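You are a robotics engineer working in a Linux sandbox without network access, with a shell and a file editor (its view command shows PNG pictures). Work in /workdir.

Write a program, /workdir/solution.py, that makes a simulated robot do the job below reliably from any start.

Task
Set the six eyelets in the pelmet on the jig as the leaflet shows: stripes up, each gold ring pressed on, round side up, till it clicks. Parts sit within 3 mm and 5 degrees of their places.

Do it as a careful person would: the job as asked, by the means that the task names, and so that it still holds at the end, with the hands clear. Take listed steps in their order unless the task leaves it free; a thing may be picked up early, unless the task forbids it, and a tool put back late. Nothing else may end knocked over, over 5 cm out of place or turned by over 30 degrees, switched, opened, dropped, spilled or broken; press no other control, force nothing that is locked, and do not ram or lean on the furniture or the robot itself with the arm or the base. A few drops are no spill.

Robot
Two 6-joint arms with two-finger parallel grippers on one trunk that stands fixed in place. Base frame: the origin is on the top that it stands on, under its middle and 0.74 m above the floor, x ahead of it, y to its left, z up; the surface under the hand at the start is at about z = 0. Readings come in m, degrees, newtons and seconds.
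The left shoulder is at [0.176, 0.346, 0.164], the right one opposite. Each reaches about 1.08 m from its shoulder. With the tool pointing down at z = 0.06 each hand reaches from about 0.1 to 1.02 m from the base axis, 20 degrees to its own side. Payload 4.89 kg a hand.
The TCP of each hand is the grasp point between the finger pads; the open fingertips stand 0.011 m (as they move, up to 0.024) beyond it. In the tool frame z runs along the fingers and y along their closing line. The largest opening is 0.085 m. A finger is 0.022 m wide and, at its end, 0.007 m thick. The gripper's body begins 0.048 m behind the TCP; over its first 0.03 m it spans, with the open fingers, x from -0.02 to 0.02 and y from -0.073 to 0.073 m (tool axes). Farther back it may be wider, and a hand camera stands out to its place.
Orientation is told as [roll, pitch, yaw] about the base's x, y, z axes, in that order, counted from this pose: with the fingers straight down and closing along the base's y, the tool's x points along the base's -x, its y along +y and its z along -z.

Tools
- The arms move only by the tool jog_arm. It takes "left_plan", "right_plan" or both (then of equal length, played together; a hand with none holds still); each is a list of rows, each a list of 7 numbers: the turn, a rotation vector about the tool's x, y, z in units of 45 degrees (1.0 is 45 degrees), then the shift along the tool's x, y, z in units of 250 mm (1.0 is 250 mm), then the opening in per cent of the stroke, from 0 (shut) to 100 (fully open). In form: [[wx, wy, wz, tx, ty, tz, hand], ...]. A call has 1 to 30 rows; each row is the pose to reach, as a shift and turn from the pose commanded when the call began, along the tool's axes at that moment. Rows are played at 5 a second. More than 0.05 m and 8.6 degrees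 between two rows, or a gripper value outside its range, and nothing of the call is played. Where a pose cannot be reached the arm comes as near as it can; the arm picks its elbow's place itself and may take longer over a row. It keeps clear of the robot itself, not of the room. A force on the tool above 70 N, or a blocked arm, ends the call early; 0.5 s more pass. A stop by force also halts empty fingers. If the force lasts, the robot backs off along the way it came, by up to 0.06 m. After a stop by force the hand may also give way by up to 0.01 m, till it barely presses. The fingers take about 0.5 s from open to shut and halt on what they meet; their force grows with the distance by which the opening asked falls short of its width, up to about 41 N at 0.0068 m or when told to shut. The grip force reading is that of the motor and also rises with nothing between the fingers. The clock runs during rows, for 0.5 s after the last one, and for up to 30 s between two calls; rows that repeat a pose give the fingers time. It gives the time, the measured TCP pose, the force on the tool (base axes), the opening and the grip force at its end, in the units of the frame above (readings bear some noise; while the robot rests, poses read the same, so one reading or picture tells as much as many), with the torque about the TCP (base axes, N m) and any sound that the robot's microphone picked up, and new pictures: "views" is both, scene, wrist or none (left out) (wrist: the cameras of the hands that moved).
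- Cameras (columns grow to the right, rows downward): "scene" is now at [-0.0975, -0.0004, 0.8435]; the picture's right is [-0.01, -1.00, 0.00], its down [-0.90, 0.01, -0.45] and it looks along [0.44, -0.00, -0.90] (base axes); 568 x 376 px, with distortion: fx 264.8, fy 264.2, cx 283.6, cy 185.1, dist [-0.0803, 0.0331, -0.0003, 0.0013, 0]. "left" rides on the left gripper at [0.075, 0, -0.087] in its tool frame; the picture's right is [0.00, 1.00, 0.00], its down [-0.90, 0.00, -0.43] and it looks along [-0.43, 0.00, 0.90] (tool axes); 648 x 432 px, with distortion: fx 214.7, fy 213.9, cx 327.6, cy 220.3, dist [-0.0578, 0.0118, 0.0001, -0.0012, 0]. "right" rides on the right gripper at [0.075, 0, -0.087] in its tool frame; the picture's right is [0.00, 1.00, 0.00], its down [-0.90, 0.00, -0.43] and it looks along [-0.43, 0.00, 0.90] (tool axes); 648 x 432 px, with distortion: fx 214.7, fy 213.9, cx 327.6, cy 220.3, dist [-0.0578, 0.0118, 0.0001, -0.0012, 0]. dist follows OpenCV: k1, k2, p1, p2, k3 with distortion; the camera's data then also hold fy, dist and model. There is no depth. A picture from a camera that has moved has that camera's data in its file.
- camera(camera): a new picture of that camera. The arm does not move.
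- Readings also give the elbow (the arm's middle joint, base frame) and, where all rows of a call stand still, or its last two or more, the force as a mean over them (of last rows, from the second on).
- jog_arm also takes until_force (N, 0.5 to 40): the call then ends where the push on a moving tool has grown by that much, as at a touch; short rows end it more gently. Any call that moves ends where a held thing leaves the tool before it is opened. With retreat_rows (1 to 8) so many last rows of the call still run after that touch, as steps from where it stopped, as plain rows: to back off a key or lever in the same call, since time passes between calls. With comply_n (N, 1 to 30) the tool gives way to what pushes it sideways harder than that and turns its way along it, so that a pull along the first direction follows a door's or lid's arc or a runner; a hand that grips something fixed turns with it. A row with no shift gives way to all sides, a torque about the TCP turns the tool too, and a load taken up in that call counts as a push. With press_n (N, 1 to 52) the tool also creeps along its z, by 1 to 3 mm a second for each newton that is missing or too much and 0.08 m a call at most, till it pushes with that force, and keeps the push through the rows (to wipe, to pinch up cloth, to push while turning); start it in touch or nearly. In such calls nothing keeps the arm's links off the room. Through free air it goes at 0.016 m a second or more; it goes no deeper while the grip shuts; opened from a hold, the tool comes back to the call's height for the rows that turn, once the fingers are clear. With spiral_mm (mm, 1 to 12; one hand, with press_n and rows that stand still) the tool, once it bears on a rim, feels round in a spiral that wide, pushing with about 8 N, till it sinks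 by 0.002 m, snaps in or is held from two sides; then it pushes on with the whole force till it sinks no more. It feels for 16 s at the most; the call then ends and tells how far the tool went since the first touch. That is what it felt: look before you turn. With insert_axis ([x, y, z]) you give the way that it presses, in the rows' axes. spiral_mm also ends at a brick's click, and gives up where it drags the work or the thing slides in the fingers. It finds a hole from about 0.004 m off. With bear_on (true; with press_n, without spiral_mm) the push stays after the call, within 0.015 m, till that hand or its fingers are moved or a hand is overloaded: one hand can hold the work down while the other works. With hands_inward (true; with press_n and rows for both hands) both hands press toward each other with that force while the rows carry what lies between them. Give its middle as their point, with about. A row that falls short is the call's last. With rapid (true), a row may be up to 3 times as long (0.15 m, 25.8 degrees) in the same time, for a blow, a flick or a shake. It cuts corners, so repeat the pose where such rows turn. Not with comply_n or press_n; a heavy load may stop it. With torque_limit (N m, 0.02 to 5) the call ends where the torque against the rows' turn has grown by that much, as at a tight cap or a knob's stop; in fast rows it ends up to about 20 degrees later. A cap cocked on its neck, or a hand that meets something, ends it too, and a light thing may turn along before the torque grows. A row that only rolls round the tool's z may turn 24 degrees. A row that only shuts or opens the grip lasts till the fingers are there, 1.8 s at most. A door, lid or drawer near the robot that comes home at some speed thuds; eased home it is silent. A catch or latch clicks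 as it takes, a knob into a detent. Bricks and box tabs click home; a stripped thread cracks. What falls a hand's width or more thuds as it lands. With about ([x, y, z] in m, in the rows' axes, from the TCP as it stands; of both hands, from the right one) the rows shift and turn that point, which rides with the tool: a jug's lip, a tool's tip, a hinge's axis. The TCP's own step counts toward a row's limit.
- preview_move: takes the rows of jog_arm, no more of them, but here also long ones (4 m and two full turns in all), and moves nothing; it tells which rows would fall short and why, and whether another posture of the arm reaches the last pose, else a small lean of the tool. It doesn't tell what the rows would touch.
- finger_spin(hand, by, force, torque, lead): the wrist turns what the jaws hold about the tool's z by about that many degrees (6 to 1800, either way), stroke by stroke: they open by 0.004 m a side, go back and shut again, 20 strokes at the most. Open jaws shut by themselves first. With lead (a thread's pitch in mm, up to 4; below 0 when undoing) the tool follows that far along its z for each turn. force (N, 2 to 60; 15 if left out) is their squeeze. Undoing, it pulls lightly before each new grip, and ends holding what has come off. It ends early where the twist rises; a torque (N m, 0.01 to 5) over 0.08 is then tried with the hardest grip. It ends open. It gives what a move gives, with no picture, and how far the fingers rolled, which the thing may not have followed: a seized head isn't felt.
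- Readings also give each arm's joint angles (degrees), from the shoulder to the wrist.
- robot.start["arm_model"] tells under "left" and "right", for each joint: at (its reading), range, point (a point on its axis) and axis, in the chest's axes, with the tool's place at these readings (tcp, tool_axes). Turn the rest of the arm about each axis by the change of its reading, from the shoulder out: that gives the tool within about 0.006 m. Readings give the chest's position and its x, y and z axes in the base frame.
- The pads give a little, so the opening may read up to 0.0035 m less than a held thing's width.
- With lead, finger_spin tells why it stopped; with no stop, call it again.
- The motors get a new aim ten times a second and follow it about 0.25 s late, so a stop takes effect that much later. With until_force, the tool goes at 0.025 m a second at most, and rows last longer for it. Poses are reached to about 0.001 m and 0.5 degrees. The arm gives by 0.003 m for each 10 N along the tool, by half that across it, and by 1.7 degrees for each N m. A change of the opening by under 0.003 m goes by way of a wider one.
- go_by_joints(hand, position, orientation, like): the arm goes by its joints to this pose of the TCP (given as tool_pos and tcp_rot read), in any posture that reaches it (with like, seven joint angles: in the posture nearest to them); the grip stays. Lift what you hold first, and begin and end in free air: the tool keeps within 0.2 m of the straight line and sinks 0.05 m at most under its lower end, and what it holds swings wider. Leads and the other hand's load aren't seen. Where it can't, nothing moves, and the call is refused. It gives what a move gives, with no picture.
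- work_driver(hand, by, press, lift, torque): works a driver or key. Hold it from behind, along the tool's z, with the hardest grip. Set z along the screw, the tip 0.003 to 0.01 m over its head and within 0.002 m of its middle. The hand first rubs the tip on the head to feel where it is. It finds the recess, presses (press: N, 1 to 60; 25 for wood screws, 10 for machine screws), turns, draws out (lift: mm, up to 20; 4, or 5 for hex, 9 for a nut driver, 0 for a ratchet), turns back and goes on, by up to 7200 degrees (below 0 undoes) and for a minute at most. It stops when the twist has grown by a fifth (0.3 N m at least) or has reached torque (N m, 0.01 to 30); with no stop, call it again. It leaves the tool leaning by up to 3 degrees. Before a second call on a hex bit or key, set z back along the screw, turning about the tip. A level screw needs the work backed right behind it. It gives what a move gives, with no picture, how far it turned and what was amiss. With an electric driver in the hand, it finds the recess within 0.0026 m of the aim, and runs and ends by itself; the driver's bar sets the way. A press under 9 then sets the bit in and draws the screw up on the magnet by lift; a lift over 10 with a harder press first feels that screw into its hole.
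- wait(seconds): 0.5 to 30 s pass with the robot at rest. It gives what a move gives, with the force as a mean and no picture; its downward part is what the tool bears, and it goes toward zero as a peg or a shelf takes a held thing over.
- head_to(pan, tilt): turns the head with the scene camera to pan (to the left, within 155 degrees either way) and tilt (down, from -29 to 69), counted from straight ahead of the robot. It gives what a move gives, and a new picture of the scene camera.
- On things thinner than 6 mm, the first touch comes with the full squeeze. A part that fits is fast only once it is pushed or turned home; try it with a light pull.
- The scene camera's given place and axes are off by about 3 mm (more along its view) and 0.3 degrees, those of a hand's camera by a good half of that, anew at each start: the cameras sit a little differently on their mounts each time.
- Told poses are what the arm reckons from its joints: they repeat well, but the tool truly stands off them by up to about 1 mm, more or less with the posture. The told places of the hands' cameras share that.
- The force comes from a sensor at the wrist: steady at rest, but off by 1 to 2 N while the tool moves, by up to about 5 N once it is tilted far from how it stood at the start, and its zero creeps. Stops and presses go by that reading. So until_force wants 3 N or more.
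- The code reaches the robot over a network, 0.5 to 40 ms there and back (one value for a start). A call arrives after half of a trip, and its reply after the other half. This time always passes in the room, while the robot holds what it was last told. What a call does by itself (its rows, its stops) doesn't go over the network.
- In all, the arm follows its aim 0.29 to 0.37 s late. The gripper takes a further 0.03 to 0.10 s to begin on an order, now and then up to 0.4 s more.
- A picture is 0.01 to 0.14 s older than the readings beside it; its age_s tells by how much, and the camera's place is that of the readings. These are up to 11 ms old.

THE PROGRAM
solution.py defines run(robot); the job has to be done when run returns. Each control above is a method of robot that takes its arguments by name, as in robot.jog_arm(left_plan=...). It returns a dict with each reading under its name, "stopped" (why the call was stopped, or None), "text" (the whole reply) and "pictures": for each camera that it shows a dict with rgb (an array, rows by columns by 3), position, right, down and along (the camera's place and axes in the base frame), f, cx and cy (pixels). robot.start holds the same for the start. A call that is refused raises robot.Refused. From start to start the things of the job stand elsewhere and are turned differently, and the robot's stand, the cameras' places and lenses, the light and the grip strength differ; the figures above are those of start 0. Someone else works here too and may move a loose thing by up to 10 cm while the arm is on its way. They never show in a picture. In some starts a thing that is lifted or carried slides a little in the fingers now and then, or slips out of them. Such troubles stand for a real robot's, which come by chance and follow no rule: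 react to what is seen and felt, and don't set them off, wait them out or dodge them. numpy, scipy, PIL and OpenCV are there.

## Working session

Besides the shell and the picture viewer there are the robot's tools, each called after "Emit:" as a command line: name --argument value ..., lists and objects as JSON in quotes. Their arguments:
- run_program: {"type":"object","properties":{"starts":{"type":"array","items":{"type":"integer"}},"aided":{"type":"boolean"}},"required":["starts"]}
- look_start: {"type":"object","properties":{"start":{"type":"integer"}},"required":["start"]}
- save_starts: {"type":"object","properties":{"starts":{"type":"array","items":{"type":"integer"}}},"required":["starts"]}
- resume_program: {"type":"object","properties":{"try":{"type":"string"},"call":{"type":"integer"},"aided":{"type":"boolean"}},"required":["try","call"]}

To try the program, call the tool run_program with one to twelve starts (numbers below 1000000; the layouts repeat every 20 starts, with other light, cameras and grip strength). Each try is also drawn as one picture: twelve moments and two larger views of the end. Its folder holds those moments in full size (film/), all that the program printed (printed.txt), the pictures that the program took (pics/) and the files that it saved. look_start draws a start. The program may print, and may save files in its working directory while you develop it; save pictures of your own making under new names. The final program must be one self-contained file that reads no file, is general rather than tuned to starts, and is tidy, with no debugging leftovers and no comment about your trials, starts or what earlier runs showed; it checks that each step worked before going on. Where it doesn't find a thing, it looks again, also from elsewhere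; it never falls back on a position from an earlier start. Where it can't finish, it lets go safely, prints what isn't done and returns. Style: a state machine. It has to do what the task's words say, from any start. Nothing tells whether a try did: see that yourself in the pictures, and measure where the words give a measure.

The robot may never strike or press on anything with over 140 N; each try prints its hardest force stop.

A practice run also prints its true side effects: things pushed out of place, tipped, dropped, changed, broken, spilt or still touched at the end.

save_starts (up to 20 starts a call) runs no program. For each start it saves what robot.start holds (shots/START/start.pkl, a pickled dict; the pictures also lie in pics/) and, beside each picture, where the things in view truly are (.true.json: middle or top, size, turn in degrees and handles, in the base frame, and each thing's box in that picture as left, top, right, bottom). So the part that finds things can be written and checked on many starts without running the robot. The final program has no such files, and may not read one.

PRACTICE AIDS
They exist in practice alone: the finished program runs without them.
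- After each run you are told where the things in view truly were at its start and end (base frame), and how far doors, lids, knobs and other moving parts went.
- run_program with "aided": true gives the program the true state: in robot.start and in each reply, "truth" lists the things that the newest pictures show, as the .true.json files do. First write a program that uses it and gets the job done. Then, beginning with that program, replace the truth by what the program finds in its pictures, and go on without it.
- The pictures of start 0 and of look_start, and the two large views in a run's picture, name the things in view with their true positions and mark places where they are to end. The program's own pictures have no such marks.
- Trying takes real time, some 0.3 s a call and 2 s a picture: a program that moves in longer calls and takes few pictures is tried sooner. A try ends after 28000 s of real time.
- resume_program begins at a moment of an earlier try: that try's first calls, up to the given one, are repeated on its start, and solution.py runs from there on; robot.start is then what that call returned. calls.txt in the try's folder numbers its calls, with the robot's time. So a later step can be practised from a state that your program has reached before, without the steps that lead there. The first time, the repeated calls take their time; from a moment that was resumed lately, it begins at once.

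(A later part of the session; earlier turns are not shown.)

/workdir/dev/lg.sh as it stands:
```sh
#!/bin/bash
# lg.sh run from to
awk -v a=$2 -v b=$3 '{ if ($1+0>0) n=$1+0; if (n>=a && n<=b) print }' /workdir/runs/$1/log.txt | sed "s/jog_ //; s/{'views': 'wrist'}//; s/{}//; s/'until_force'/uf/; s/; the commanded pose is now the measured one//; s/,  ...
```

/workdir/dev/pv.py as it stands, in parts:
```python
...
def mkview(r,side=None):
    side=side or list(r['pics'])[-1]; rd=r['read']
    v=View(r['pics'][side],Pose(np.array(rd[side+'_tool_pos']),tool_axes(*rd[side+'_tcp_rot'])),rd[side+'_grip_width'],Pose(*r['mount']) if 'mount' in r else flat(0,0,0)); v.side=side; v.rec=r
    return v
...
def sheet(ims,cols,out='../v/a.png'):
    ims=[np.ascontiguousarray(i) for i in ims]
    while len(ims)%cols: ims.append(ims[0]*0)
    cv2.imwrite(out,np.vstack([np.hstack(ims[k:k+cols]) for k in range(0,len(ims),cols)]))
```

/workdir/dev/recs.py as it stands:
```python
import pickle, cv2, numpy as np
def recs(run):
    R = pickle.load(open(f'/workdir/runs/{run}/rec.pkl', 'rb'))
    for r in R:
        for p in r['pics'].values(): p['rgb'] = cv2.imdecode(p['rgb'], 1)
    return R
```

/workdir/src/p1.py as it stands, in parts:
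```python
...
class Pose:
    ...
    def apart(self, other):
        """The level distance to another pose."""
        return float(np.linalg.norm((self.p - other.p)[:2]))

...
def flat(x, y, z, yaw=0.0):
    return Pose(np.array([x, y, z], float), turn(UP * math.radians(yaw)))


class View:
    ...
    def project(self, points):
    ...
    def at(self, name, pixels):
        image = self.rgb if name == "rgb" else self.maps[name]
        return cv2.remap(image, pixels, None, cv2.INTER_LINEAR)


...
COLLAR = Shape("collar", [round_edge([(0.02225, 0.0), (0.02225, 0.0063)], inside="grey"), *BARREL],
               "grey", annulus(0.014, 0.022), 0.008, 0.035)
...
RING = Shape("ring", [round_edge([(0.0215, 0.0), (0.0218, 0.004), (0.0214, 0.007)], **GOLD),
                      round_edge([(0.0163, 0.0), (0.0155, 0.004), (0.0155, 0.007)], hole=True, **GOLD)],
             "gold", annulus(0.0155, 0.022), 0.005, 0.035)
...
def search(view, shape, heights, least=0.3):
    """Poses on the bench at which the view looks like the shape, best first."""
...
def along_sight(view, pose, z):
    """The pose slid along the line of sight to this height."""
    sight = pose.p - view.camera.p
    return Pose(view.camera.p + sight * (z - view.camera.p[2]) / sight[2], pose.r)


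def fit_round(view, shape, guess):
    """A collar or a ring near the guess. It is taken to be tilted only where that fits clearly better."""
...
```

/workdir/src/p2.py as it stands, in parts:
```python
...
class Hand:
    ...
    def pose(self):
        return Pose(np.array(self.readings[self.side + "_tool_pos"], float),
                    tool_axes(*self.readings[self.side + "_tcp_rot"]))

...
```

Emit:
run_program --starts '[19,20,21,22,23,24,25,26,27,28]' --aided true

```text
start 19: the program ran to its end; ended at 367 s after 226 calls; force stops 0; side effects: none; picture: runs/022_start19/film.png
truly, at the start (base frame, m): buckram strip middle [0.403, 0.284, 0.025], turned -88.0 degrees; striped pelmet middle [0.408, -0.242, 0.026], turned -89.0 degrees; eyelet collar middle [0.214, 0.456, 0.014], turned -90.0 degrees; eyelet collar middle [0.214, 0.383, 0.014], turned -90.0 degrees; eyelet collar middle [0.214, 0.31, 0.014], turned -90.0 degrees; eyelet collar middle [0.286, 0.456, 0.014], turned -90.0 degrees; eyelet collar middle [0.286, 0.383, 0.014], turned -90.0 degrees; eyelet collar middle [0.286, 0.31, 0.014], turned -90.0 degrees; eyelet ring middle [0.202, -0.301, 0.009], turned -86.0 degrees; eyelet ring middle [0.206, -0.374, 0.009], turned -86.0 degrees; eyelet ring middle [0.211, -0.447, 0.009], turned -86.0 degrees; eyelet ring middle [0.273, -0.297, 0.009], turned -86.0 degrees; eyelet ring middle [0.278, -0.37, 0.009], turned -86.0 degrees; eyelet ring middle [0.283, -0.442, 0.009], turned -86.0 degrees; buckram rest middle [0.403, 0.284, 0.012], turned -88.0 degrees; leaflet middle [0.616, 0.05, 0.133], turned -91.0 degrees
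truly, at the end (base frame, m): buckram strip middle [0.271, 0.009, 0.029], turned -90.0 degrees; striped pelmet middle [0.243, 0.01, 0.031], turned -90.0 degrees; eyelet collar middle [0.27, 0.185, 0.029], turned -134.0 degrees; eyelet collar middle [0.271, 0.044, 0.029], turned -106.0 degrees; eyelet collar middle [0.27, -0.096, 0.029], turned -84.0 degrees; eyelet collar middle [0.271, 0.114, 0.029], turned -135.0 degrees; eyelet collar middle [0.271, -0.025, 0.029], turned -110.0 degrees; eyelet collar middle [0.271, -0.165, 0.029], turned -94.0 degrees; eyelet ring middle [0.271, 0.114, 0.037], turned -98.0 degrees; eyelet ring middle [0.271, -0.025, 0.037], turned -71.0 degrees; eyelet ring middle [0.271, -0.165, 0.037], turned -48.0 degrees; eyelet ring middle [0.27, 0.185, 0.037], turned -86.0 degrees; eyelet ring middle [0.271, 0.044, 0.037], turned -69.0 degrees; eyelet ring middle [0.27, -0.096, 0.037], turned -51.0 degrees; buckram rest middle [0.403, 0.284, 0.012], turned -88.0 degrees; back ring tray middle [0.25, 0.383, 0.005], turned -90.0 degrees
call 80 collar 5: the left hand was stopped: stopped in row 1 (left hand): the held thing left the tool; the commanded pose is now the measured one
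END t 367.2 calls 226 finished True {}

start 20: the program ran to its end; ended at 455 s after 274 calls; force stops 0; side effects: none; picture: runs/022_start20/film.png
truly, at the start (base frame, m): buckram strip middle [0.414, 0.277, 0.025], turned -90.0 degrees; striped pelmet middle [0.409, -0.215, 0.026], turned -90.0 degrees; eyelet collar middle [0.197, 0.446, 0.014], turned -89.0 degrees; eyelet collar middle [0.198, 0.373, 0.014], turned -89.0 degrees; eyelet collar middle [0.2, 0.3, 0.014], turned -89.0 degrees; eyelet collar middle [0.269, 0.447, 0.014], turned -89.0 degrees; eyelet collar middle [0.27, 0.374, 0.014], turned -89.0 degrees; eyelet collar middle [0.272, 0.301, 0.014], turned -89.0 degrees; eyelet ring middle [0.204, -0.306, 0.009], turned -91.0 degrees; eyelet ring middle [0.203, -0.379, 0.009], turned -91.0 degrees; eyelet ring middle [0.203, -0.452, 0.009], turned -91.0 degrees; eyelet ring middle [0.276, -0.306, 0.009], turned -91.0 degrees; eyelet ring middle [0.275, -0.379, 0.009], turned -91.0 degrees; eyelet ring middle [0.275, -0.452, 0.009], turned -91.0 degrees; leaflet middle [0.595, 0.045, 0.133], turned -92.0 degrees; back ring tray middle [0.234, 0.374, 0.005], turned -89.0 degrees
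truly, at the end (base frame, m): buckram strip middle [0.271, 0.011, 0.029], turned -90.0 degrees; striped pelmet middle [0.243, 0.01, 0.031], turned -90.0 degrees; eyelet collar middle [0.27, 0.115, 0.029], turned -130.0 degrees; eyelet collar middle [0.271, 0.046, 0.029], turned -101.0 degrees; eyelet collar middle [0.271, -0.164, 0.029], turned -79.0 degrees; eyelet collar middle [0.27, 0.185, 0.029], turned -107.0 degrees; eyelet collar middle [0.27, -0.024, 0.029], turned -107.0 degrees; eyelet collar middle [0.27, -0.095, 0.029], turned -89.0 degrees; eyelet ring middle [0.27, -0.024, 0.037], turned -77.0 degrees; eyelet ring middle [0.271, -0.164, 0.037], turned -48.0 degrees; eyelet ring middle [0.27, 0.185, 0.037], turned -89.0 degrees; eyelet ring middle [0.27, -0.095, 0.037], turned -52.0 degrees; buckram rest middle [0.414, 0.277, 0.012], turned -90.0 degrees; front ring tray middle [0.239, -0.379, 0.005], turned -91.0 degrees; back ring tray middle [0.234, 0.374, 0.005], turned -89.0 degrees; pelmet rest middle [0.41, -0.215, 0.012], turned -90.0 degrees
call 22 collar 1: the left hand was stopped: stopped in row 3 (left hand): the held thing left the tool; the commanded pose is now the measured one
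call 31 collar 1: the left hand was stopped: stopped in row 4 (left hand): the held thing left the tool; the commanded pose is now the measured one
call 54 collar 2: the left hand was stopped: stopped in row 4 (left hand): the held thing left the tool; the commanded pose is now the measured one
call 156 pelmet: the right hand was stopped: stopped in row 7 (right hand): the held thing left the tool; the commanded pose is now the measured one
call 167 pelmet: something is in the way of the fingers
END t 454.9 calls 274 finished True {('collar 1', 'fetch'): 3, ('collar 1', 'setback'): 2, ('collar 2', 'fetch'): 2, ('pelmet', 'fetch'): 3, ('pelmet', 'setback'): 2}

start 21: the program ran to its end; ended at 374 s after 233 calls; force stops 0; side effects: none; picture: runs/022_start21/film.png
truly, at the start (base frame, m): buckram strip middle [0.414, 0.257, 0.025], turned -93.0 degrees; striped pelmet middle [0.41, -0.215, 0.026], turned -90.0 degrees; eyelet collar middle [0.215, 0.463, 0.014], turned -90.0 degrees; eyelet collar middle [0.215, 0.39, 0.014], turned -90.0 degrees; eyelet collar middle [0.216, 0.317, 0.014], turned -90.0 degrees; eyelet collar middle [0.287, 0.463, 0.014], turned -90.0 degrees; eyelet collar middle [0.287, 0.39, 0.014], turned -90.0 degrees; eyelet collar middle [0.288, 0.317, 0.014], turned -90.0 degrees; eyelet ring middle [0.198, -0.301, 0.009], turned -86.0 degrees; eyelet ring middle [0.203, -0.374, 0.009], turned -86.0 degrees; eyelet ring middle [0.207, -0.447, 0.009], turned -86.0 degrees; eyelet ring middle [0.27, -0.297, 0.009], turned -86.0 degrees; eyelet ring middle [0.274, -0.37, 0.009], turned -86.0 degrees; eyelet ring middle [0.279, -0.443, 0.009], turned -86.0 degrees; buckram rest middle [0.414, 0.257, 0.012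], turned -93.0 degrees; leaflet middle [0.588, 0.05, 0.133], turned -90.0 degrees
truly, at the end (base frame, m): buckram strip middle [0.27, 0.01, 0.029], turned -90.0 degrees; striped pelmet middle [0.243, 0.01, 0.031], turned -90.0 degrees; eyelet collar middle [0.27, 0.185, 0.029], turned -135.0 degrees; eyelet collar middle [0.271, 0.044, 0.029], turned -107.0 degrees; eyelet collar middle [0.27, -0.095, 0.029], turned -87.0 degrees; eyelet collar middle [0.27, 0.115, 0.029], turned -132.0 degrees; eyelet collar middle [0.27, -0.025, 0.029], turned -111.0 degrees; eyelet collar middle [0.271, -0.165, 0.029], turned -95.0 degrees; eyelet ring middle [0.27, 0.115, 0.037], turned -97.0 degrees; eyelet ring middle [0.27, -0.025, 0.037], turned -71.0 degrees; eyelet ring middle [0.271, -0.165, 0.037], turned -46.0 degrees; eyelet ring middle [0.27, 0.185, 0.037], turned -87.0 degrees; eyelet ring middle [0.271, 0.044, 0.037], turned -69.0 degrees; eyelet ring middle [0.27, -0.095, 0.037], turned -51.0 degrees; buckram rest middle [0.414, 0.257, 0.012], turned -93.0 degrees; back ring tray middle [0.251, 0.39, 0.005], turned -90.0 degrees
END t 373.7 calls 233 finished True {}

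start 22: the program ran to its end; ended at 367 s after 230 calls; force stops 0; side effects: none; picture: runs/022_start22/film.png
truly, at the start (base frame, m): buckram strip middle [0.406, 0.272, 0.025], turned -89.0 degrees; striped pelmet middle [0.395, -0.22, 0.026], turned -91.0 degrees; eyelet collar middle [0.206, 0.452, 0.014], turned -92.0 degrees; eyelet collar middle [0.203, 0.379, 0.014], turned -92.0 degrees; eyelet collar middle [0.2, 0.306, 0.014], turned -92.0 degrees; eyelet collar middle [0.277, 0.45, 0.014], turned -92.0 degrees; eyelet collar middle [0.275, 0.377, 0.014], turned -92.0 degrees; eyelet collar middle [0.272, 0.304, 0.014], turned -92.0 degrees; eyelet ring middle [0.214, -0.29, 0.009], turned -90.0 degrees; eyelet ring middle [0.214, -0.363, 0.009], turned -90.0 degrees; eyelet ring middle [0.214, -0.436, 0.009], turned -90.0 degrees; eyelet ring middle [0.286, -0.29, 0.009], turned -90.0 degrees; eyelet ring middle [0.286, -0.363, 0.009], turned -90.0 degrees; eyelet ring middle [0.286, -0.436, 0.009], turned -90.0 degrees; buckram rest middle [0.406, 0.272, 0.012], turned -89.0 degrees; leaflet middle [0.585, 0.028, 0.133], turned -89.0 degrees
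truly, at the end (base frame, m): buckram strip middle [0.27, 0.01, 0.029], turned -90.0 degrees; striped pelmet middle [0.243, 0.01, 0.031], turned -90.0 degrees; eyelet collar middle [0.271, 0.184, 0.029], turned -135.0 degrees; eyelet collar middle [0.271, 0.045, 0.029], turned -104.0 degrees; eyelet collar middle [0.27, -0.095, 0.029], turned -81.0 degrees; eyelet collar middle [0.271, 0.114, 0.029], turned -133.0 degrees; eyelet collar middle [0.27, -0.025, 0.029], turned -110.0 degrees; eyelet collar middle [0.27, -0.165, 0.029], turned -98.0 degrees; eyelet ring middle [0.271, 0.114, 0.037], turned -100.0 degrees; eyelet ring middle [0.27, -0.025, 0.037], turned -81.0 degrees; eyelet ring middle [0.27, -0.165, 0.037], turned -54.0 degrees; eyelet ring middle [0.271, 0.184, 0.037], turned -90.0 degrees; eyelet ring middle [0.271, 0.045, 0.037], turned -70.0 degrees; eyelet ring middle [0.27, -0.095, 0.037], turned -55.0 degrees; buckram rest middle [0.406, 0.272, 0.012], turned -89.0 degrees; front ring tray middle [0.25, -0.363, 0.005], turned -90.0 degrees
call 85 collar 5: the left hand was stopped: stopped in row 1 (left hand): the held thing left the tool; the commanded pose is now the measured one
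END t 366.6 calls 230 finished True {}

start 23: the program ran to its end; ended at 421 s after 259 calls; force stops 0; side effects: none; picture: runs/022_start23/film.png
truly, at the start (base frame, m): buckram strip middle [0.41, 0.235, 0.025], turned -90.0 degrees; striped pelmet middle [0.419, -0.259, 0.026], turned -92.0 degrees; eyelet collar middle [0.211, 0.458, 0.014], turned -89.0 degrees; eyelet collar middle [0.213, 0.385, 0.014], turned -89.0 degrees; eyelet collar middle [0.214, 0.312, 0.014], turned -89.0 degrees; eyelet collar middle [0.283, 0.459, 0.014], turned -89.0 degrees; eyelet collar middle [0.285, 0.386, 0.014], turned -89.0 degrees; eyelet collar middle [0.286, 0.313, 0.014], turned -89.0 degrees; eyelet ring middle [0.213, -0.304, 0.009], turned -93.0 degrees; eyelet ring middle [0.209, -0.377, 0.009], turned -93.0 degrees; eyelet ring middle [0.204, -0.45, 0.009], turned -93.0 degrees; eyelet ring middle [0.284, -0.308, 0.009], turned -93.0 degrees; eyelet ring middle [0.28, -0.381, 0.009], turned -93.0 degrees; eyelet ring middle [0.276, -0.454, 0.009], turned -93.0 degrees; leaflet middle [0.534, -0.84, 0.303], turned -90.0 degrees; spool pin middle [0.21, -0.69, 0.051], turned -90.0 degrees
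truly, at the end (base frame, m): buckram strip middle [0.271, 0.01, 0.029], turned -90.0 degrees; striped pelmet middle [0.243, 0.01, 0.031], turned -90.0 degrees; eyelet collar middle [0.271, 0.184, 0.029], turned -104.0 degrees; eyelet collar middle [0.27, 0.045, 0.029], turned -105.0 degrees; eyelet collar middle [0.271, -0.094, 0.029], turned -83.0 degrees; eyelet collar middle [0.271, 0.115, 0.029], turned -130.0 degrees; eyelet collar middle [0.271, -0.026, 0.029], turned -106.0 degrees; eyelet collar middle [0.27, -0.165, 0.029], turned -93.0 degrees; eyelet ring middle [0.271, 0.184, 0.037], turned -100.0 degrees; eyelet ring middle [0.271, -0.026, 0.037], turned -80.0 degrees; eyelet ring middle [0.27, -0.165, 0.037], turned -51.0 degrees; eyelet ring middle [0.271, 0.115, 0.037], turned -90.0 degrees; eyelet ring middle [0.27, 0.045, 0.037], turned -73.0 degrees; eyelet ring middle [0.271, -0.094, 0.037], turned -54.0 degrees; pelmet rest middle [0.42, -0.259, 0.012], turned -92.0 degrees; back ring tray middle [0.249, 0.385, 0.005], turned -89.0 degrees
call 89 collar 6: it is no longer where it was seen
call 95 collar 6: it is no longer where it was seen
call 101 collar 6: it is no longer where it was seen
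call 107 collar 6: it is no longer where it was seen
END t 421.1 calls 259 finished True {('collar 6', 'fetch'): 5, ('collar 6', 'setback'): 4}

start 24: the program ran to its end; ended at 371 s after 223 calls; force stops 0; side effects: none; picture: runs/022_start24/film.png
truly, at the start (base frame, m): buckram strip middle [0.421, 0.282, 0.025], turned -89.0 degrees; striped pelmet middle [0.395, -0.224, 0.026], turned -91.0 degrees; eyelet collar middle [0.196, 0.456, 0.014], turned -89.0 degrees; eyelet collar middle [0.198, 0.383, 0.014], turned -89.0 degrees; eyelet collar middle [0.2, 0.31, 0.014], turned -89.0 degrees; eyelet collar middle [0.268, 0.458, 0.014], turned -89.0 degrees; eyelet collar middle [0.27, 0.385, 0.014], turned -89.0 degrees; eyelet collar middle [0.272, 0.312, 0.014], turned -89.0 degrees; eyelet ring middle [0.214, -0.29, 0.009], turned -90.0 degrees; eyelet ring middle [0.214, -0.363, 0.009], turned -90.0 degrees; eyelet ring middle [0.214, -0.436, 0.009], turned -90.0 degrees; eyelet ring middle [0.286, -0.29, 0.009], turned -90.0 degrees; eyelet ring middle [0.286, -0.363, 0.009], turned -90.0 degrees; eyelet ring middle [0.286, -0.436, 0.009], turned -90.0 degrees; leaflet middle [0.607, 0.018, 0.133], turned -93.0 degrees; eyelet setting jig middle [0.245, 0.01, 0.019], turned -90.0 degrees
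truly, at the end (base frame, m): buckram strip middle [0.271, 0.01, 0.029], turned -90.0 degrees; striped pelmet middle [0.243, 0.01, 0.031], turned -90.0 degrees; eyelet collar middle [0.269, 0.186, 0.029], turned -134.0 degrees; eyelet collar middle [0.271, 0.046, 0.029], turned -105.0 degrees; eyelet collar middle [0.27, -0.095, 0.029], turned -79.0 degrees; eyelet collar middle [0.27, 0.115, 0.029], turned -129.0 degrees; eyelet collar middle [0.27, -0.024, 0.029], turned -109.0 degrees; eyelet collar middle [0.27, -0.165, 0.029], turned -91.0 degrees; eyelet ring middle [0.27, 0.115, 0.037], turned -100.0 degrees; eyelet ring middle [0.27, -0.024, 0.037], turned -81.0 degrees; eyelet ring middle [0.27, -0.165, 0.037], turned -54.0 degrees; eyelet ring middle [0.269, 0.186, 0.037], turned -90.0 degrees; eyelet ring middle [0.271, 0.046, 0.037], turned -74.0 degrees; eyelet ring middle [0.27, -0.095, 0.037], turned -56.0 degrees; buckram rest middle [0.421, 0.282, 0.012], turned -89.0 degrees; front ring tray middle [0.25, -0.363, 0.005], turned -90.0 degrees
END t 370.7 calls 223 finished True {}

start 25: the program ran to its end; ended at 378 s after 232 calls; force stops 0; side effects: none; picture: runs/022_start25/film.png
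truly, at the start (base frame, m): buckram strip middle [0.396, 0.236, 0.025], turned -89.0 degrees; striped pelmet middle [0.406, -0.216, 0.026], turned -93.0 degrees; eyelet collar middle [0.214, 0.456, 0.014], turned -90.0 degrees; eyelet collar middle [0.214, 0.383, 0.014], turned -90.0 degrees; eyelet collar middle [0.214, 0.31, 0.014], turned -90.0 degrees; eyelet collar middle [0.286, 0.456, 0.014], turned -90.0 degrees; eyelet collar middle [0.286, 0.383, 0.014], turned -90.0 degrees; eyelet collar middle [0.286, 0.31, 0.014], turned -90.0 degrees; eyelet ring middle [0.207, -0.285, 0.009], turned -94.0 degrees; eyelet ring middle [0.202, -0.358, 0.009], turned -94.0 degrees; eyelet ring middle [0.196, -0.431, 0.009], turned -94.0 degrees; eyelet ring middle [0.279, -0.29, 0.009], turned -94.0 degrees; eyelet ring middle [0.274, -0.363, 0.009], turned -94.0 degrees; eyelet ring middle [0.268, -0.436, 0.009], turned -94.0 degrees; leaflet middle [0.61, 0.014, 0.133], turned -87.0 degrees; buckram rest middle [0.396, 0.236, 0.012], turned -89.0 degrees
truly, at the end (base frame, m): buckram strip middle [0.27, 0.011, 0.029], turned -90.0 degrees; striped pelmet middle [0.244, 0.011, 0.031], turned -90.0 degrees; eyelet collar middle [0.271, 0.185, 0.029], turned -148.0 degrees; eyelet collar middle [0.271, 0.046, 0.029], turned -105.0 degrees; eyelet collar middle [0.27, -0.094, 0.029], turned -81.0 degrees; eyelet collar middle [0.271, 0.115, 0.029], turned -130.0 degrees; eyelet collar middle [0.27, -0.024, 0.029], turned -111.0 degrees; eyelet collar middle [0.27, -0.165, 0.029], turned -94.0 degrees; eyelet ring middle [0.271, 0.185, 0.037], turned -101.0 degrees; eyelet ring middle [0.27, -0.024, 0.037], turned -88.0 degrees; eyelet ring middle [0.27, -0.165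, 0.037], turned -59.0 degrees; eyelet ring middle [0.271, 0.115, 0.037], turned -95.0 degrees; eyelet ring middle [0.271, 0.046, 0.037], turned -80.0 degrees; eyelet ring middle [0.27, -0.094, 0.037], turned -74.0 degrees; back ring tray middle [0.25, 0.383, 0.005], turned -90.0 degrees; buckram rest middle [0.396, 0.236, 0.012], turned -89.0 degrees
call 89 collar 6: it is no longer where it was seen
END t 378.4 calls 232 finished True {('collar 6', 'fetch'): 2}

start 26: the program ran to its end; ended at 374 s after 228 calls; force stops 0; side effects: none; picture: runs/022_start26/film.png
truly, at the start (base frame, m): buckram strip middle [0.399, 0.242, 0.025], turned -90.0 degrees; striped pelmet middle [0.407, -0.242, 0.026], turned -91.0 degrees; eyelet collar middle [0.206, 0.448, 0.014], turned -86.0 degrees; eyelet collar middle [0.21, 0.375, 0.014], turned -86.0 degrees; eyelet collar middle [0.215, 0.303, 0.014], turned -86.0 degrees; eyelet collar middle [0.278, 0.453, 0.014], turned -86.0 degrees; eyelet collar middle [0.282, 0.38, 0.014], turned -86.0 degrees; eyelet collar middle [0.287, 0.307, 0.014], turned -86.0 degrees; eyelet ring middle [0.218, -0.285, 0.009], turned -93.0 degrees; eyelet ring middle [0.215, -0.358, 0.009], turned -93.0 degrees; eyelet ring middle [0.211, -0.431, 0.009], turned -93.0 degrees; eyelet ring middle [0.29, -0.288, 0.009], turned -93.0 degrees; eyelet ring middle [0.287, -0.361, 0.009], turned -93.0 degrees; eyelet ring middle [0.283, -0.434, 0.009], turned -93.0 degrees; leaflet middle [0.597, 0.031, 0.133], turned -86.0 degrees; pelmet rest middle [0.408, -0.242, 0.012], turned -91.0 degrees
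truly, at the end (base frame, m): buckram strip middle [0.271, 0.01, 0.029], turned -90.0 degrees; striped pelmet middle [0.243, 0.01, 0.031], turned -90.0 degrees; eyelet collar middle [0.27, 0.185, 0.029], turned -129.0 degrees; eyelet collar middle [0.27, -0.024, 0.029], turned -101.0 degrees; eyelet collar middle [0.27, -0.165, 0.029], turned -78.0 degrees; eyelet collar middle [0.271, 0.115, 0.029], turned -125.0 degrees; eyelet collar middle [0.27, 0.045, 0.029], turned -105.0 degrees; eyelet collar middle [0.271, -0.095, 0.029], turned -90.0 degrees; eyelet ring middle [0.27, 0.185, 0.037], turned -102.0 degrees; eyelet ring middle [0.27, -0.024, 0.037], turned -84.0 degrees; eyelet ring middle [0.27, -0.165, 0.037], turned -59.0 degrees; eyelet ring middle [0.271, 0.115, 0.037], turned -93.0 degrees; eyelet ring middle [0.27, 0.045, 0.037], turned -79.0 degrees; eyelet ring middle [0.271, -0.095, 0.037], turned -59.0 degrees; front ring tray middle [0.251, -0.359, 0.005], turned -93.0 degrees; pelmet rest middle [0.408, -0.242, 0.012], turned -91.0 degrees
END t 373.7 calls 228 finished True {}

start 27: the program ran to its end; ended at 400 s after 246 calls; force stops 0; side effects: none; picture: runs/022_start27/film.png
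truly, at the start (base frame, m): buckram strip middle [0.417, 0.281, 0.025], turned -95.0 degrees; striped pelmet middle [0.405, -0.236, 0.026], turned -94.0 degrees; eyelet collar middle [0.217, 0.459, 0.014], turned -97.0 degrees; eyelet collar middle [0.209, 0.386, 0.014], turned -97.0 degrees; eyelet collar middle [0.2, 0.314, 0.014], turned -97.0 degrees; eyelet collar middle [0.289, 0.45, 0.014], turned -97.0 degrees; eyelet collar middle [0.28, 0.378, 0.014], turned -97.0 degrees; eyelet collar middle [0.272, 0.305, 0.014], turned -97.0 degrees; eyelet ring middle [0.205, -0.304, 0.009], turned -89.0 degrees; eyelet ring middle [0.206, -0.377, 0.009], turned -89.0 degrees; eyelet ring middle [0.207, -0.45, 0.009], turned -89.0 degrees; eyelet ring middle [0.277, -0.303, 0.009], turned -89.0 degrees; eyelet ring middle [0.278, -0.376, 0.009], turned -89.0 degrees; eyelet ring middle [0.279, -0.449, 0.009], turned -89.0 degrees; leaflet middle [0.609, -0.014, 0.133], turned -90.0 degrees; buckram rest middle [0.417, 0.281, 0.012], turned -95.0 degrees
truly, at the end (base frame, m): buckram strip middle [0.27, 0.011, 0.029], turned -90.0 degrees; striped pelmet middle [0.243, 0.01, 0.031], turned -90.0 degrees; eyelet collar middle [0.27, 0.186, 0.029], turned -139.0 degrees; eyelet collar middle [0.271, 0.045, 0.029], turned -114.0 degrees; eyelet collar middle [0.271, -0.095, 0.029], turned -112.0 degrees; eyelet collar middle [0.27, 0.115, 0.029], turned -134.0 degrees; eyelet collar middle [0.271, -0.025, 0.029], turned -116.0 degrees; eyelet collar middle [0.27, -0.165, 0.029], turned -99.0 degrees; eyelet ring middle [0.27, 0.115, 0.037], turned -98.0 degrees; eyelet ring middle [0.271, -0.025, 0.037], turned -76.0 degrees; eyelet ring middle [0.27, -0.165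, 0.037], turned -48.0 degrees; eyelet ring middle [0.27, 0.186, 0.037], turned -87.0 degrees; eyelet ring middle [0.271, 0.045, 0.037], turned -71.0 degrees; eyelet ring middle [0.271, -0.095, 0.037], turned -52.0 degrees; buckram rest middle [0.417, 0.281, 0.012], turned -95.0 degrees; front ring tray middle [0.242, -0.376, 0.005], turned -89.0 degrees
call 34 collar 2: the fingers met something on the way down
END t 399.7 calls 246 finished True {('collar 2', 'fetch'): 2}

start 28: the program ran to its end; ended at 369 s after 233 calls; force stops 0; side effects: none; picture: runs/022_start28/film.png
truly, at the start (base frame, m): buckram strip middle [0.42, 0.291, 0.025], turned -88.0 degrees; striped pelmet middle [0.401, -0.215, 0.026], turned -93.0 degrees; eyelet collar middle [0.193, 0.456, 0.014], turned -77.0 degrees; eyelet collar middle [0.209, 0.385, 0.014], turned -77.0 degrees; eyelet collar middle [0.225, 0.314, 0.014], turned -77.0 degrees; eyelet collar middle [0.263, 0.472, 0.014], turned -77.0 degrees; eyelet collar middle [0.279, 0.401, 0.014], turned -77.0 degrees; eyelet collar middle [0.295, 0.329, 0.014], turned -77.0 degrees; eyelet ring middle [0.211, -0.297, 0.009], turned -89.0 degrees; eyelet ring middle [0.213, -0.37, 0.009], turned -89.0 degrees; eyelet ring middle [0.215, -0.443, 0.009], turned -89.0 degrees; eyelet ring middle [0.283, -0.295, 0.009], turned -89.0 degrees; eyelet ring middle [0.285, -0.368, 0.009], turned -89.0 degrees; eyelet ring middle [0.287, -0.441, 0.009], turned -89.0 degrees; leaflet middle [0.597, 0.017, 0.133], turned -91.0 degrees; eyelet setting jig middle [0.245, 0.01, 0.019], turned -90.0 degrees
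truly, at the end (base frame, m): buckram strip middle [0.271, 0.01, 0.029], turned -90.0 degrees; striped pelmet middle [0.243, 0.01, 0.031], turned -90.0 degrees; eyelet collar middle [0.271, 0.115, 0.029], turned -124.0 degrees; eyelet collar middle [0.271, -0.025, 0.029], turned -96.0 degrees; eyelet collar middle [0.271, -0.165, 0.029], turned -76.0 degrees; eyelet collar middle [0.27, 0.185, 0.029], turned -123.0 degrees; eyelet collar middle [0.27, 0.045, 0.029], turned -102.0 degrees; eyelet collar middle [0.271, -0.096, 0.029], turned -86.0 degrees; eyelet ring middle [0.271, 0.115, 0.037], turned -97.0 degrees; eyelet ring middle [0.271, -0.025, 0.037], turned -77.0 degrees; eyelet ring middle [0.271, -0.165, 0.037], turned -51.0 degrees; eyelet ring middle [0.27, 0.185, 0.037], turned -87.0 degrees; eyelet ring middle [0.27, 0.045, 0.037], turned -71.0 degrees; eyelet ring middle [0.271, -0.096, 0.037], turned -53.0 degrees; buckram rest middle [0.42, 0.291, 0.012], turned -88.0 degrees; front ring tray middle [0.249, -0.369, 0.005], turned -89.0 degrees
END t 369.3 calls 233 finished True {}
```

```bash
cd /workdir; dev/lg.sh 022_start19 73 83; echo; dev/lg.sh 022_start22 80 87; echo; dev/lg.sh 022_start20 20 32| grep -v prev; echo;  dev/lg.sh 022_start23 86 112 | grep -v "prev\|recover\|check_p"; echo; dev/lg.sh 022_start27 30 36 | grep -v prev
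```

```text
73 t132.1 find_part:collar5  l [0.3401,0.3401,0.1104] [0.0,29.7,-0.1] w0.0598 F[-0.9,0.8,1.0] g0.0  PIC31
74 t132.1 pick_part:collar5 prev  l [0.3401,0.3401,0.1104] [0.0,29.7,-0.1] w0.0598 F[-0.9,0.8,1.0] g0.0 
75 t134.7 pick_part:collar5  l [0.2902,0.4562,0.0776] [-0.2,30.4,9.0] w0.052 F[-0.9,1.2,0.8] g0.1  PIC32
76 t137.0 pick_part:collar5 {uf: 5.0} l [0.2913,0.4571,0.0413] [0.2,30.1,9.2] w0.0439 F[-1.1,1.5,1.1] g0.0 
77 t138.2 pick_part:collar5  l [0.2913,0.4571,0.0413] [0.2,30.0,9.2] w0.0296 F[-1.1,1.3,1.5] g25.7 
78 t141.5 set_part:collar5  l [0.2741,0.1118,0.0838] [0.2,29.8,-29.8] w0.0296 F[-0.5,1.6,2.8] g25.8  PIC33
79 t142.3 set_part:collar5  l [0.2747,0.1116,0.0681] [0.2,29.8,-29.7] w0.0289 F[-0.6,1.6,3.3] g0.0 
80 t143.5 set_part:collar5  l [0.275,0.1125,0.0649] [0.2,29.8,-29.7] w0.018 F[-0.5,1.6,3.4] g0.1 ['stopped in row 1 (left hand): the held thing left the tool']
SETBACK the left hand was stopped: stopped in row 1 (left hand): the held thing left the tool
81 t143.5 recover:collar5 prev  l [0.275,0.1125,0.0649] [0.2,29.8,-29.7] w0.018 F[-0.5,1.6,3.4] g0.1 
82 t144.6 recover:collar5  l [0.2748,0.1129,0.1103] [0.2,29.7,-29.7] w0.018 F[-0.5,1.5,2.5] g0.0 
83 t145.8 check_pocket:collar5  l [0.2745,0.1114,0.0822] [0.3,30.2,-29.7] w0.0598 F[-0.5,1.8,3.1] g0.1  PIC34

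80 t139.1 pick_part:collar5  l [0.2825,0.4512,0.0783] [0.0,29.9,7.9] w0.0521 F[1.4,-0.6,-0.1] g0.0  PIC33
81 t141.6 pick_part:collar5 {uf: 5.0} l [0.2816,0.4494,0.0401] [0.0,29.9,7.9] w0.0441 F[0.9,-0.8,0.1] g0.1 
82 t142.8 pick_part:collar5  l [0.2816,0.4494,0.0401] [0.0,29.9,7.9] w0.0296 F[1.2,-0.7,0.3] g37.8 
83 t146.0 set_part:collar5  l [0.2747,0.1127,0.0832] [0.1,30.1,-29.6] w0.0292 F[1.8,0.5,-0.8] g37.9  PIC34
84 t146.8 set_part:collar5  l [0.2745,0.1127,0.0674] [0.1,30.1,-29.6] w0.0181 F[1.6,0.2,-0.3] g0.0 
85 t147.8 set_part:collar5  l [0.2735,0.1132,0.0665] [0.1,30.1,-29.6] w0.0181 F[1.2,0.1,-0.5] g0.0 ['stopped in row 1 (left hand): the held thing left the tool']
SETBACK the left hand was stopped: stopped in row 1 (left hand): the held thing left the tool
86 t147.8 recover:collar5 prev  l [0.2735,0.1132,0.0665] [0.1,30.1,-29.6] w0.0181 F[1.2,0.1,-0.5] g0.0 
87 t148.8 recover:collar5  l [0.2731,0.1133,0.1102] [0.1,30.0,-29.6] w0.0181 F[1.1,0.4,-0.8] g0.1 

20 t52.3 pick_part:collar1 {uf: 5.0} l [0.2764,0.2989,0.042] [0.1,30.1,-29.5] w0.0444 F[1.3,-0.5,0.8] g0.0 
21 t53.5 pick_part:collar1  l [0.2772,0.2983,0.0446] [0.1,30.0,-29.5] w0.0272 F[1.9,-1.9,8.5] g20.1 
22 t54.6 set_part:collar1  l [0.2758,0.2988,0.0609] [0.1,30.0,-29.5] w0.0184 F[1.3,-0.4,0.5] g0.2 ['stopped in row 3 (left hand): the held thing left the tool'] PIC13
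SETBACK the left hand was stopped: stopped in row 3 (left hand): the held thing left the tool
24 t55.6 recover:collar1  l [0.2756,0.2991,0.1098] [0.2,29.8,-29.5] w0.0184 F[1.4,0.1,0.8] g0.2 
25 t59.1 check_pocket:collar1  l [0.2748,-0.1669,0.0812] [-0.2,30.0,-29.9] w0.0608 F[0.9,0.2,0.9] g0.0  PIC14
26 t62.8 find_part:collar1  l [0.3409,0.3398,0.1112] [0.0,30.1,-0.2] w0.0608 F[1.5,-0.1,0.5] g0.0  PIC15
28 t65.1 pick_part:collar1  l [0.2728,0.3,0.078] [0.3,30.0,-29.3] w0.0528 F[1.6,-0.3,0.3] g0.0  PIC16
29 t67.6 pick_part:collar1 {uf: 5.0} l [0.274,0.3005,0.0416] [-0.3,30.0,-29.6] w0.0448 F[1.3,0.5,0.2] g0.1 
30 t68.8 pick_part:collar1  l [0.2746,0.3004,0.0425] [-0.1,30.0,-29.5] w0.0296 F[1.7,-0.4,3.8] g24.7 
31 t70.0 set_part:collar1  l [0.2737,0.2992,0.0707] [-0.2,29.7,-29.6] w0.0188 F[1.0,-1.1,0.2] g0.1 ['stopped in row 4 (left hand): the held thing left the tool'] PIC17
SETBACK the left hand was stopped: stopped in row 4 (left hand): the held thing left the tool

87 t155.4 find_part:collar6  l [0.3396,0.3401,0.1098] [-0.1,30.0,0.0] w0.0604 F[1.7,1.9,-2.2] g0.0  PIC36
89 t158.2 pick_part:collar6  l [0.218,0.458,0.078] [0.1,30.1,13.8] w0.0524 F[1.7,1.6,-2.5] g0.0  PIC37
SETBACK it is no longer where it was seen
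93 t164.5 find_part:collar6  l [0.3404,0.3397,0.1096] [0.0,30.5,-0.1] w0.0604 F[1.9,1.7,-2.2] g0.0  PIC39
95 t167.3 pick_part:collar6  l [0.2155,0.4616,0.0779] [0.0,29.7,29.6] w0.0524 F[1.5,2.0,-2.2] g0.1  PIC40
SETBACK it is no longer where it was seen
99 t174.0 find_part:collar6  l [0.3408,0.3398,0.1095] [-0.4,30.1,-0.2] w0.0604 F[1.9,1.9,-2.3] g0.2  PIC42
101 t176.9 pick_part:collar6  l [0.2203,0.4609,0.0773] [0.3,39.9,14.2] w0.0524 F[2.3,2.7,-2.8] g0.0  PIC43
SETBACK it is no longer where it was seen
105 t183.0 find_part:collar6  l [0.3404,0.3409,0.1095] [-0.4,29.8,-0.2] w0.0604 F[1.8,1.8,-2.0] g0.0  PIC45
107 t186.0 pick_part:collar6  l [0.2188,0.4629,0.0787] [0.4,40.1,29.6] w0.0524 F[2.0,2.4,-2.7] g0.1  PIC46
SETBACK it is no longer where it was seen
111 t192.5 find_part:collar6  l [0.34,0.3408,0.1108] [0.4,29.9,0.2] w0.0604 F[2.0,1.7,-2.6] g0.0  PIC48

30 t66.6 check_pocket:collar2  l [0.2736,-0.0975,0.0812] [0.3,30.0,-29.9] w0.0605 F[-0.7,0.3,-0.5] g0.1  PIC15
31 t70.1 find_part:collar2  l [0.3399,0.3396,0.1079] [-0.4,30.3,-0.1] w0.0605 F[-0.7,1.5,-0.3] g0.1  PIC16
33 t72.5 pick_part:collar2  l [0.2031,0.3109,0.0782] [0.2,29.8,-37.9] w0.0523 F[-0.3,0.3,-0.2] g0.1  PIC17
34 t75.1 pick_part:collar2 {uf: 5.0} l [0.204,0.3097,0.0456] [0.2,29.9,-37.3] w0.0445 F[-0.7,0.2,0.3] g0.5 
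SETBACK the fingers met something on the way down
36 t76.3 recover:collar2  l [0.2032,0.3096,0.1104] [0.0,30.1,-37.5] w0.0445 F[-0.9,0.2,-0.6] g0.0 
```

```bash
cd /workdir/dev && cat > t8.py <<'EOF'
from pv import *
import sys
ims=[]
for run,idx in (('022_start23',(37,40,43)),('022_start25',(37,)),('021_start0',(55,))):
    R=recs(run)
    for i in idx:
        r=R[i]; v=mkview(r)
        P=min((np.array(t['centre']) for t in r['truth'] if t['name']=='eyelet collar'),key=lambda p:np.linalg.norm((p-v.tool.p)[:2]))
        G=[g for g in search(v,COLLAR,(0.003,0.027),least=0.1) if along_sight(v,g,P[2]).apart(flat(*P))<0.02]
        G2=[g for g in search(v,COLLAR,(0.003,0.027),least=0.45) if along_sight(v,g,P[2]).apart(flat(*P))<0.02]
        M=[fit_round(v,COLLAR,g) for g in G]
        print(run,i,r['tag'],P,len(G),len(G2),[((m.pose.p*1e3).round(),round(m.pose.tilt),round(m.support,2),round(m.seen,2)) for m in M], 'glare',np.percentile(v.maps['light'],97), v.at('rgb',v.project((P+[0,.018,0])[None,None]))[0,0])
        im=np.clip(v.rgb[::-1,::-1,::-1]*1.2,0,255).astype(np.uint8)
        g=cv2.cvtColor((v.maps['grey'][::-1,::-1]*255).astype(np.uint8),cv2.COLOR_GRAY2BGR)
        ims.append(cv2.resize(np.vstack([im,g]),None,fx=.55,fy=.55,interpolation=cv2.INTER_AREA))
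sheet(ims,5)
EOF
python t8.py
```

```text
022_start23 37 pick_part:collar6 [0.21 0.46 0.01] 1 1 [(array([211., 459.,   4.]), 0, np.float64(0.58), 1.0)] glare 163.62277 [31.93 20.27  7.78]
022_start23 40 pick_part:collar6 [0.21 0.46 0.01] 1 1 [(array([211., 459.,   4.]), 0, np.float64(0.64), 1.0)] glare 161.2878 [28.47 17.21  5.71]
022_start23 43 pick_part:collar6 [0.21 0.46 0.01] 1 1 [(array([211., 459.,   3.]), 0, np.float64(0.62), 1.0)] glare 142.11513 [31.23 21.15 11.97]
022_start25 37 pick_part:collar6 [0.21 0.46 0.01] 1 1 [(array([215., 455.,   4.]), 0, np.float64(0.57), 1.0)] glare 192.21367 [30.09 16.64  4.94]
021_start0 55 pick_part:collar6 [0.2  0.45 0.01] 1 1 [(array([198., 445.,   5.]), 0, np.float64(0.61), 1.0)] glare 167.42197 [38.88 23.73 10.32]
```

View /workdir/v/a.png

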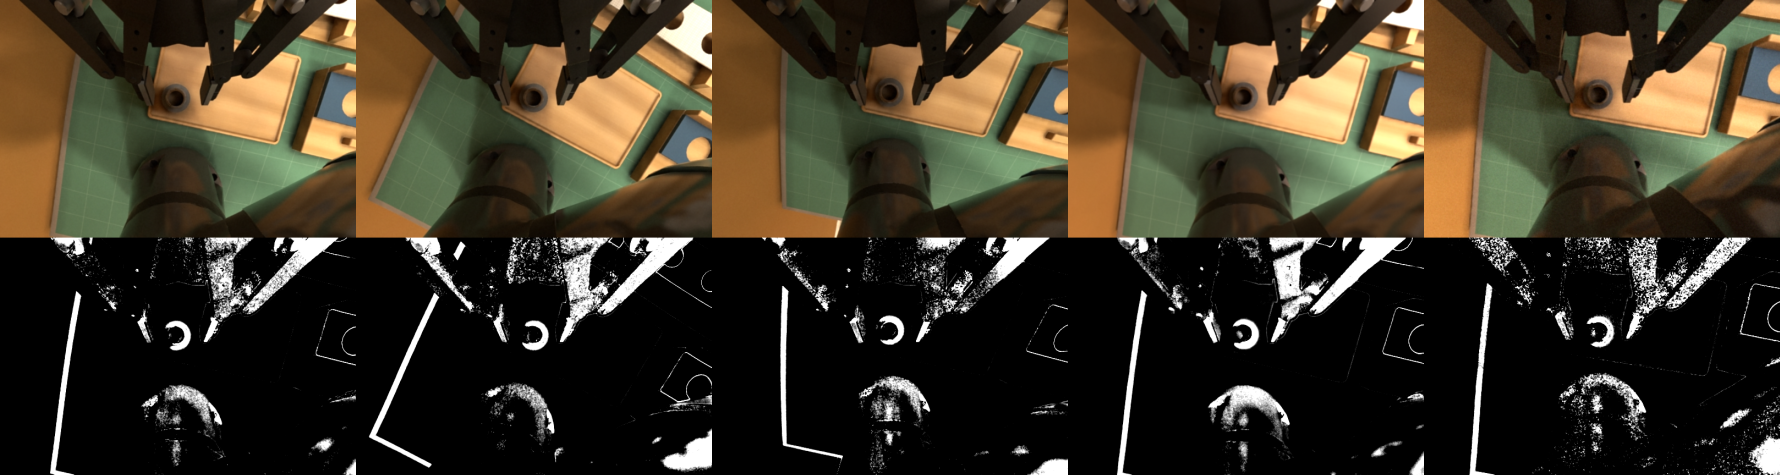

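```bash
cd /workdir/dev && cat > ev4.py <<'EOF'
# support of true and false candidates
from pv import *
import sys, glob, os, pickle
from multiprocessing import Pool
cv2.setNumThreads(1)
def one(run):
    out=[]
    for i,r in enumerate(recs(run)):
        tag=r['tag']
        if not tag.startswith(('find_part','pick_part','check_pocket','check_barrel')) or not r['truth']: continue
        shape=COLLAR if 'collar' in tag else RING
        v=mkview(r)
        T=[np.array(t['centre'])-[0,0,.009 if shape is COLLAR else .004] for t in r['truth'] if t['name']=='eyelet '+shape.name]
        for g in search(v, shape, (0.003, 0.027), least=0.45)[:14]:
            m=fit_round(v,shape,g)
            if m.seen<=0.6 or not -0.006<m.pose.p[2]<0.055: continue
            d=[along_sight(v,m.pose,p[2]).apart(flat(*p)) for p in T]
            k=int(np.argmin(d)) if d else None
            out.append((run,i,tag,shape.name,m.support,min(d) if d else 1,m.pose.p,(m.pose.p-T[k]) if d else None, T[k] if d else None))
    return out
if __name__=='__main__':
    runs=[os.path.basename(os.path.dirname(f)) for a in sys.argv[1:] for f in sorted(glob.glob(f'/workdir/runs/{a}*/rec.pkl'))]
    O=sum(Pool(2).map(one,runs,1),[]); pickle.dump(O,open('/tmp/ev4.pkl','wb'))
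    for s in ('collar','ring'):
        F=sorted([o for o in O if o[3]==s and o[5]>0.009],key=lambda o:-o[4])
        print(s,'false',len(F),[(o[0][4:],o[1],round(o[4],2),(o[6]*1e3).round().tolist(),round(o[5]*1e3)) for o in F[:10]])
        for lo,hi in ((.4,.5),(.5,.57),(.57,.65),(.65,.75)):
            S=[o for o in O if o[3]==s and o[5]<=0.009 and lo<o[4]<=hi]
            L=[o for o in S if o[8][2]<.012]
            print('  ',lo,hi,'true',len(S),'loose',len(L),'max err',np.abs([o[7] for o in L]).max(0)*1e3 if L else None, 'seated max sight',round(max([o[5] for o in S if o[8][2]>.012],default=0)*1e3,1))
EOF
time python ev4.py 022; cd ..; grep -h "FEEL set_part:collar" runs/022_start20/log.txt; grep -h "pick_part:collar. jog_ {} \|pick_part:collar. jog_ {'until" runs/022_start20/log.txt | sed "s/jog_ //; s/, /,/g" | cut -c1-130
```

```text
collar false 85 [('start26', 36, np.float64(0.55), [269.0, 41.0, 24.0], 11), ('start26', 36, np.float64(0.55), [269.0, 40.0, 24.0], 11), ('start28', 31, np.float64(0.54), [269.0, 38.0, 23.0], 10), ('start28', 31, np.float64(0.54), [269.0, 38.0, 23.0], 10), ('start21', 31, np.float64(0.52), [269.0, 40.0, 23.0], 10), ('start21', 31, np.float64(0.5), [269.0, 41.0, 24.0], 10), ('start23', 42, np.float64(0.49), [268.0, 41.0, 24.0], 9), ('start23', 42, np.float64(0.49), [268.0, 41.0, 24.0], 9), ('start24', 36, np.float64(0.48), [268.0, 34.0, 20.0], 10), ('start28', 37, np.float64(0.48), [270.0, 43.0, 26.0], 10)]
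   0.4 0.5 true 23 loose 0 max err None seated max sight 8.7
   0.5 0.57 true 2 loose 1 max err [5.18 4.09 9.48] seated max sight 8.4
   0.57 0.65 true 15 loose 7 max err [0.6  1.01 1.94] seated max sight 2.0
   0.65 0.75 true 54 loose 33 max err [8.22 4.32 9.92] seated max sight 2.3
ring false 21 [('start27', 80, np.float64(0.51), [465.0, -594.0, 33.0], 277), ('start27', 75, np.float64(0.49), [483.0, -643.0, 0.0], 275), ('start27', 85, np.float64(0.49), [484.0, -642.0, -0.0], 330), ('start27', 80, np.float64(0.47), [475.0, -609.0, 22.0], 278), ('start27', 60, np.float64(0.46), [468.0, -601.0, 26.0], 274), ('start22', 61, np.float64(0.44), [482.0, -618.0, 18.0], 287), ('start27', 60, np.float64(0.44), [484.0, -633.0, 3.0], 272), ('start27', 65, np.float64(0.44), [477.0, -615.0, 21.0], 282), ('start22', 56, np.float64(0.43), [475.0, -607.0, 19.0], 275), ('start22', 61, np.float64(0.43), [461.0, -588.0, 38.0], 281)]
   0.4 0.5 true 0 loose 0 max err None seated max sight 0.0
   0.5 0.57 true 0 loose 0 max err None seated max sight 0.0
   0.57 0.65 true 1 loose 1 max err [0.48 1.74 2.31] seated max sight 0.0
   0.65 0.75 true 12 loose 7 max err [1.04 2.11 2.89] seated max sight 1.4
   FEEL set_part:collar1 [ 0.4  0.  -0.6] held [-14.1   0.3  34. ] click False
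   FEEL set_part:collar2 [ 0.1  0.3 -0.3] held [-13.6   0.5  33.8] click False
   FEEL set_part:collar3 [ 0.4 -0.  -0.1] held [-13.8   0.2  33.5] click False
   FEEL set_part:collar4 [ 0.7  0.  -0.2] held [-14.    0.4  34.4] click False
   FEEL set_part:collar5 [ 0.2  0.2 -0.3] held [-14.4   0.8  34.2] click False
   FEEL set_part:collar6 [0.2 0.2 0.5] held [-13.3   0.5  35.2] click False
20 t52.3 pick_part:collar1 {'until_force': 5.0} l [0.2764,0.2989,0.042] [0.1,30.1,-29.5] w0.0444 F[1.3,-0.5,0.8] g0.0 
21 t53.5 pick_part:collar1 {} l [0.2772,0.2983,0.0446] [0.1,30.0,-29.5] w0.0272 F[1.9,-1.9,8.5] g20.1 
29 t67.6 pick_part:collar1 {'until_force': 5.0} l [0.274,0.3005,0.0416] [-0.3,30.0,-29.6] w0.0448 F[1.3,0.5,0.2] g0.1 
30 t68.8 pick_part:collar1 {} l [0.2746,0.3004,0.0425] [-0.1,30.0,-29.5] w0.0296 F[1.7,-0.4,3.8] g24.7 
38 t83.6 pick_part:collar1 {'until_force': 5.0} l [0.2042,0.2969,0.0418] [0.0,30.1,-40.1] w0.044 F[0.7,-0.3,0.6] g0.2 
39 t84.9 pick_part:collar1 {} l [0.2043,0.2968,0.0419] [-0.1,30.1,-40.1] w0.0292 F[0.4,0.1,1.1] g23.6 
52 t105.8 pick_part:collar2 {'until_force': 5.0} l [0.2747,0.304,0.042] [0.0,29.7,-28.6] w0.0444 F[1.7,0.3,0.5] g0.0 
53 t107.1 pick_part:collar2 {} l [0.2754,0.304,0.0429] [0.2,29.7,-28.5] w0.0296 F[1.7,0.0,3.8] g25.2 
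61 t120.9 pick_part:collar2 {'until_force': 5.0} l [0.2756,0.3094,0.0412] [-0.1,29.8,-27.3] w0.0444 F[1.8,0.5,0.4] g0.0 
62 t122.1 pick_part:collar2 {} l [0.2757,0.3094,0.0413] [-0.1,29.8,-27.3] w0.03 F[2.1,0.4,0.8] g25.3 
75 t142.2 pick_part:collar3 {'until_force': 5.0} l [0.2755,0.3737,0.041] [0.1,30.2,-12.1] w0.044 F[1.5,-0.8,0.2] g0.0 
76 t143.4 pick_part:collar3 {} l [0.2755,0.3737,0.041] [0.1,30.2,-12.1] w0.0292 F[1.7,-0.3,0.6] g23.0 
89 t163.6 pick_part:collar4 {'until_force': 5.0} l [0.2035,0.3714,0.0421] [0.0,30.1,-18.9] w0.044 F[1.1,-0.5,0.9] g0.1 
90 t164.8 pick_part:collar4 {} l [0.2036,0.3714,0.0423] [-0.1,30.1,-18.9] w0.0292 F[1.5,-0.5,1.8] g25.1 
105 t186.4 pick_part:collar5 {'until_force': 5.0} l [0.2022,0.4469,0.0422] [-0.3,30.2,10.4] w0.044 F[1.7,-0.1,0.8] g0.1 
106 t187.9 pick_part:collar5 {} l [0.2022,0.4469,0.0421] [-0.3,30.2,10.4] w0.0292 F[1.5,0.3,1.3] g24.6 
119 t207.4 pick_part:collar6 {'until_force': 5.0} l [0.2397,0.3842,0.0427] [-0.1,29.8,-11.3] w0.0444 F[1.4,0.2,1.4] g0.0 
120 t208.6 pick_part:collar6 {} l [0.2398,0.3841,0.0427] [-0.2,29.8,-11.3] w0.0288 F[1.9,0.0,1.9] g24.2 
real	0m56.913s
user	1m50.321s
sys	0m1.043s
```

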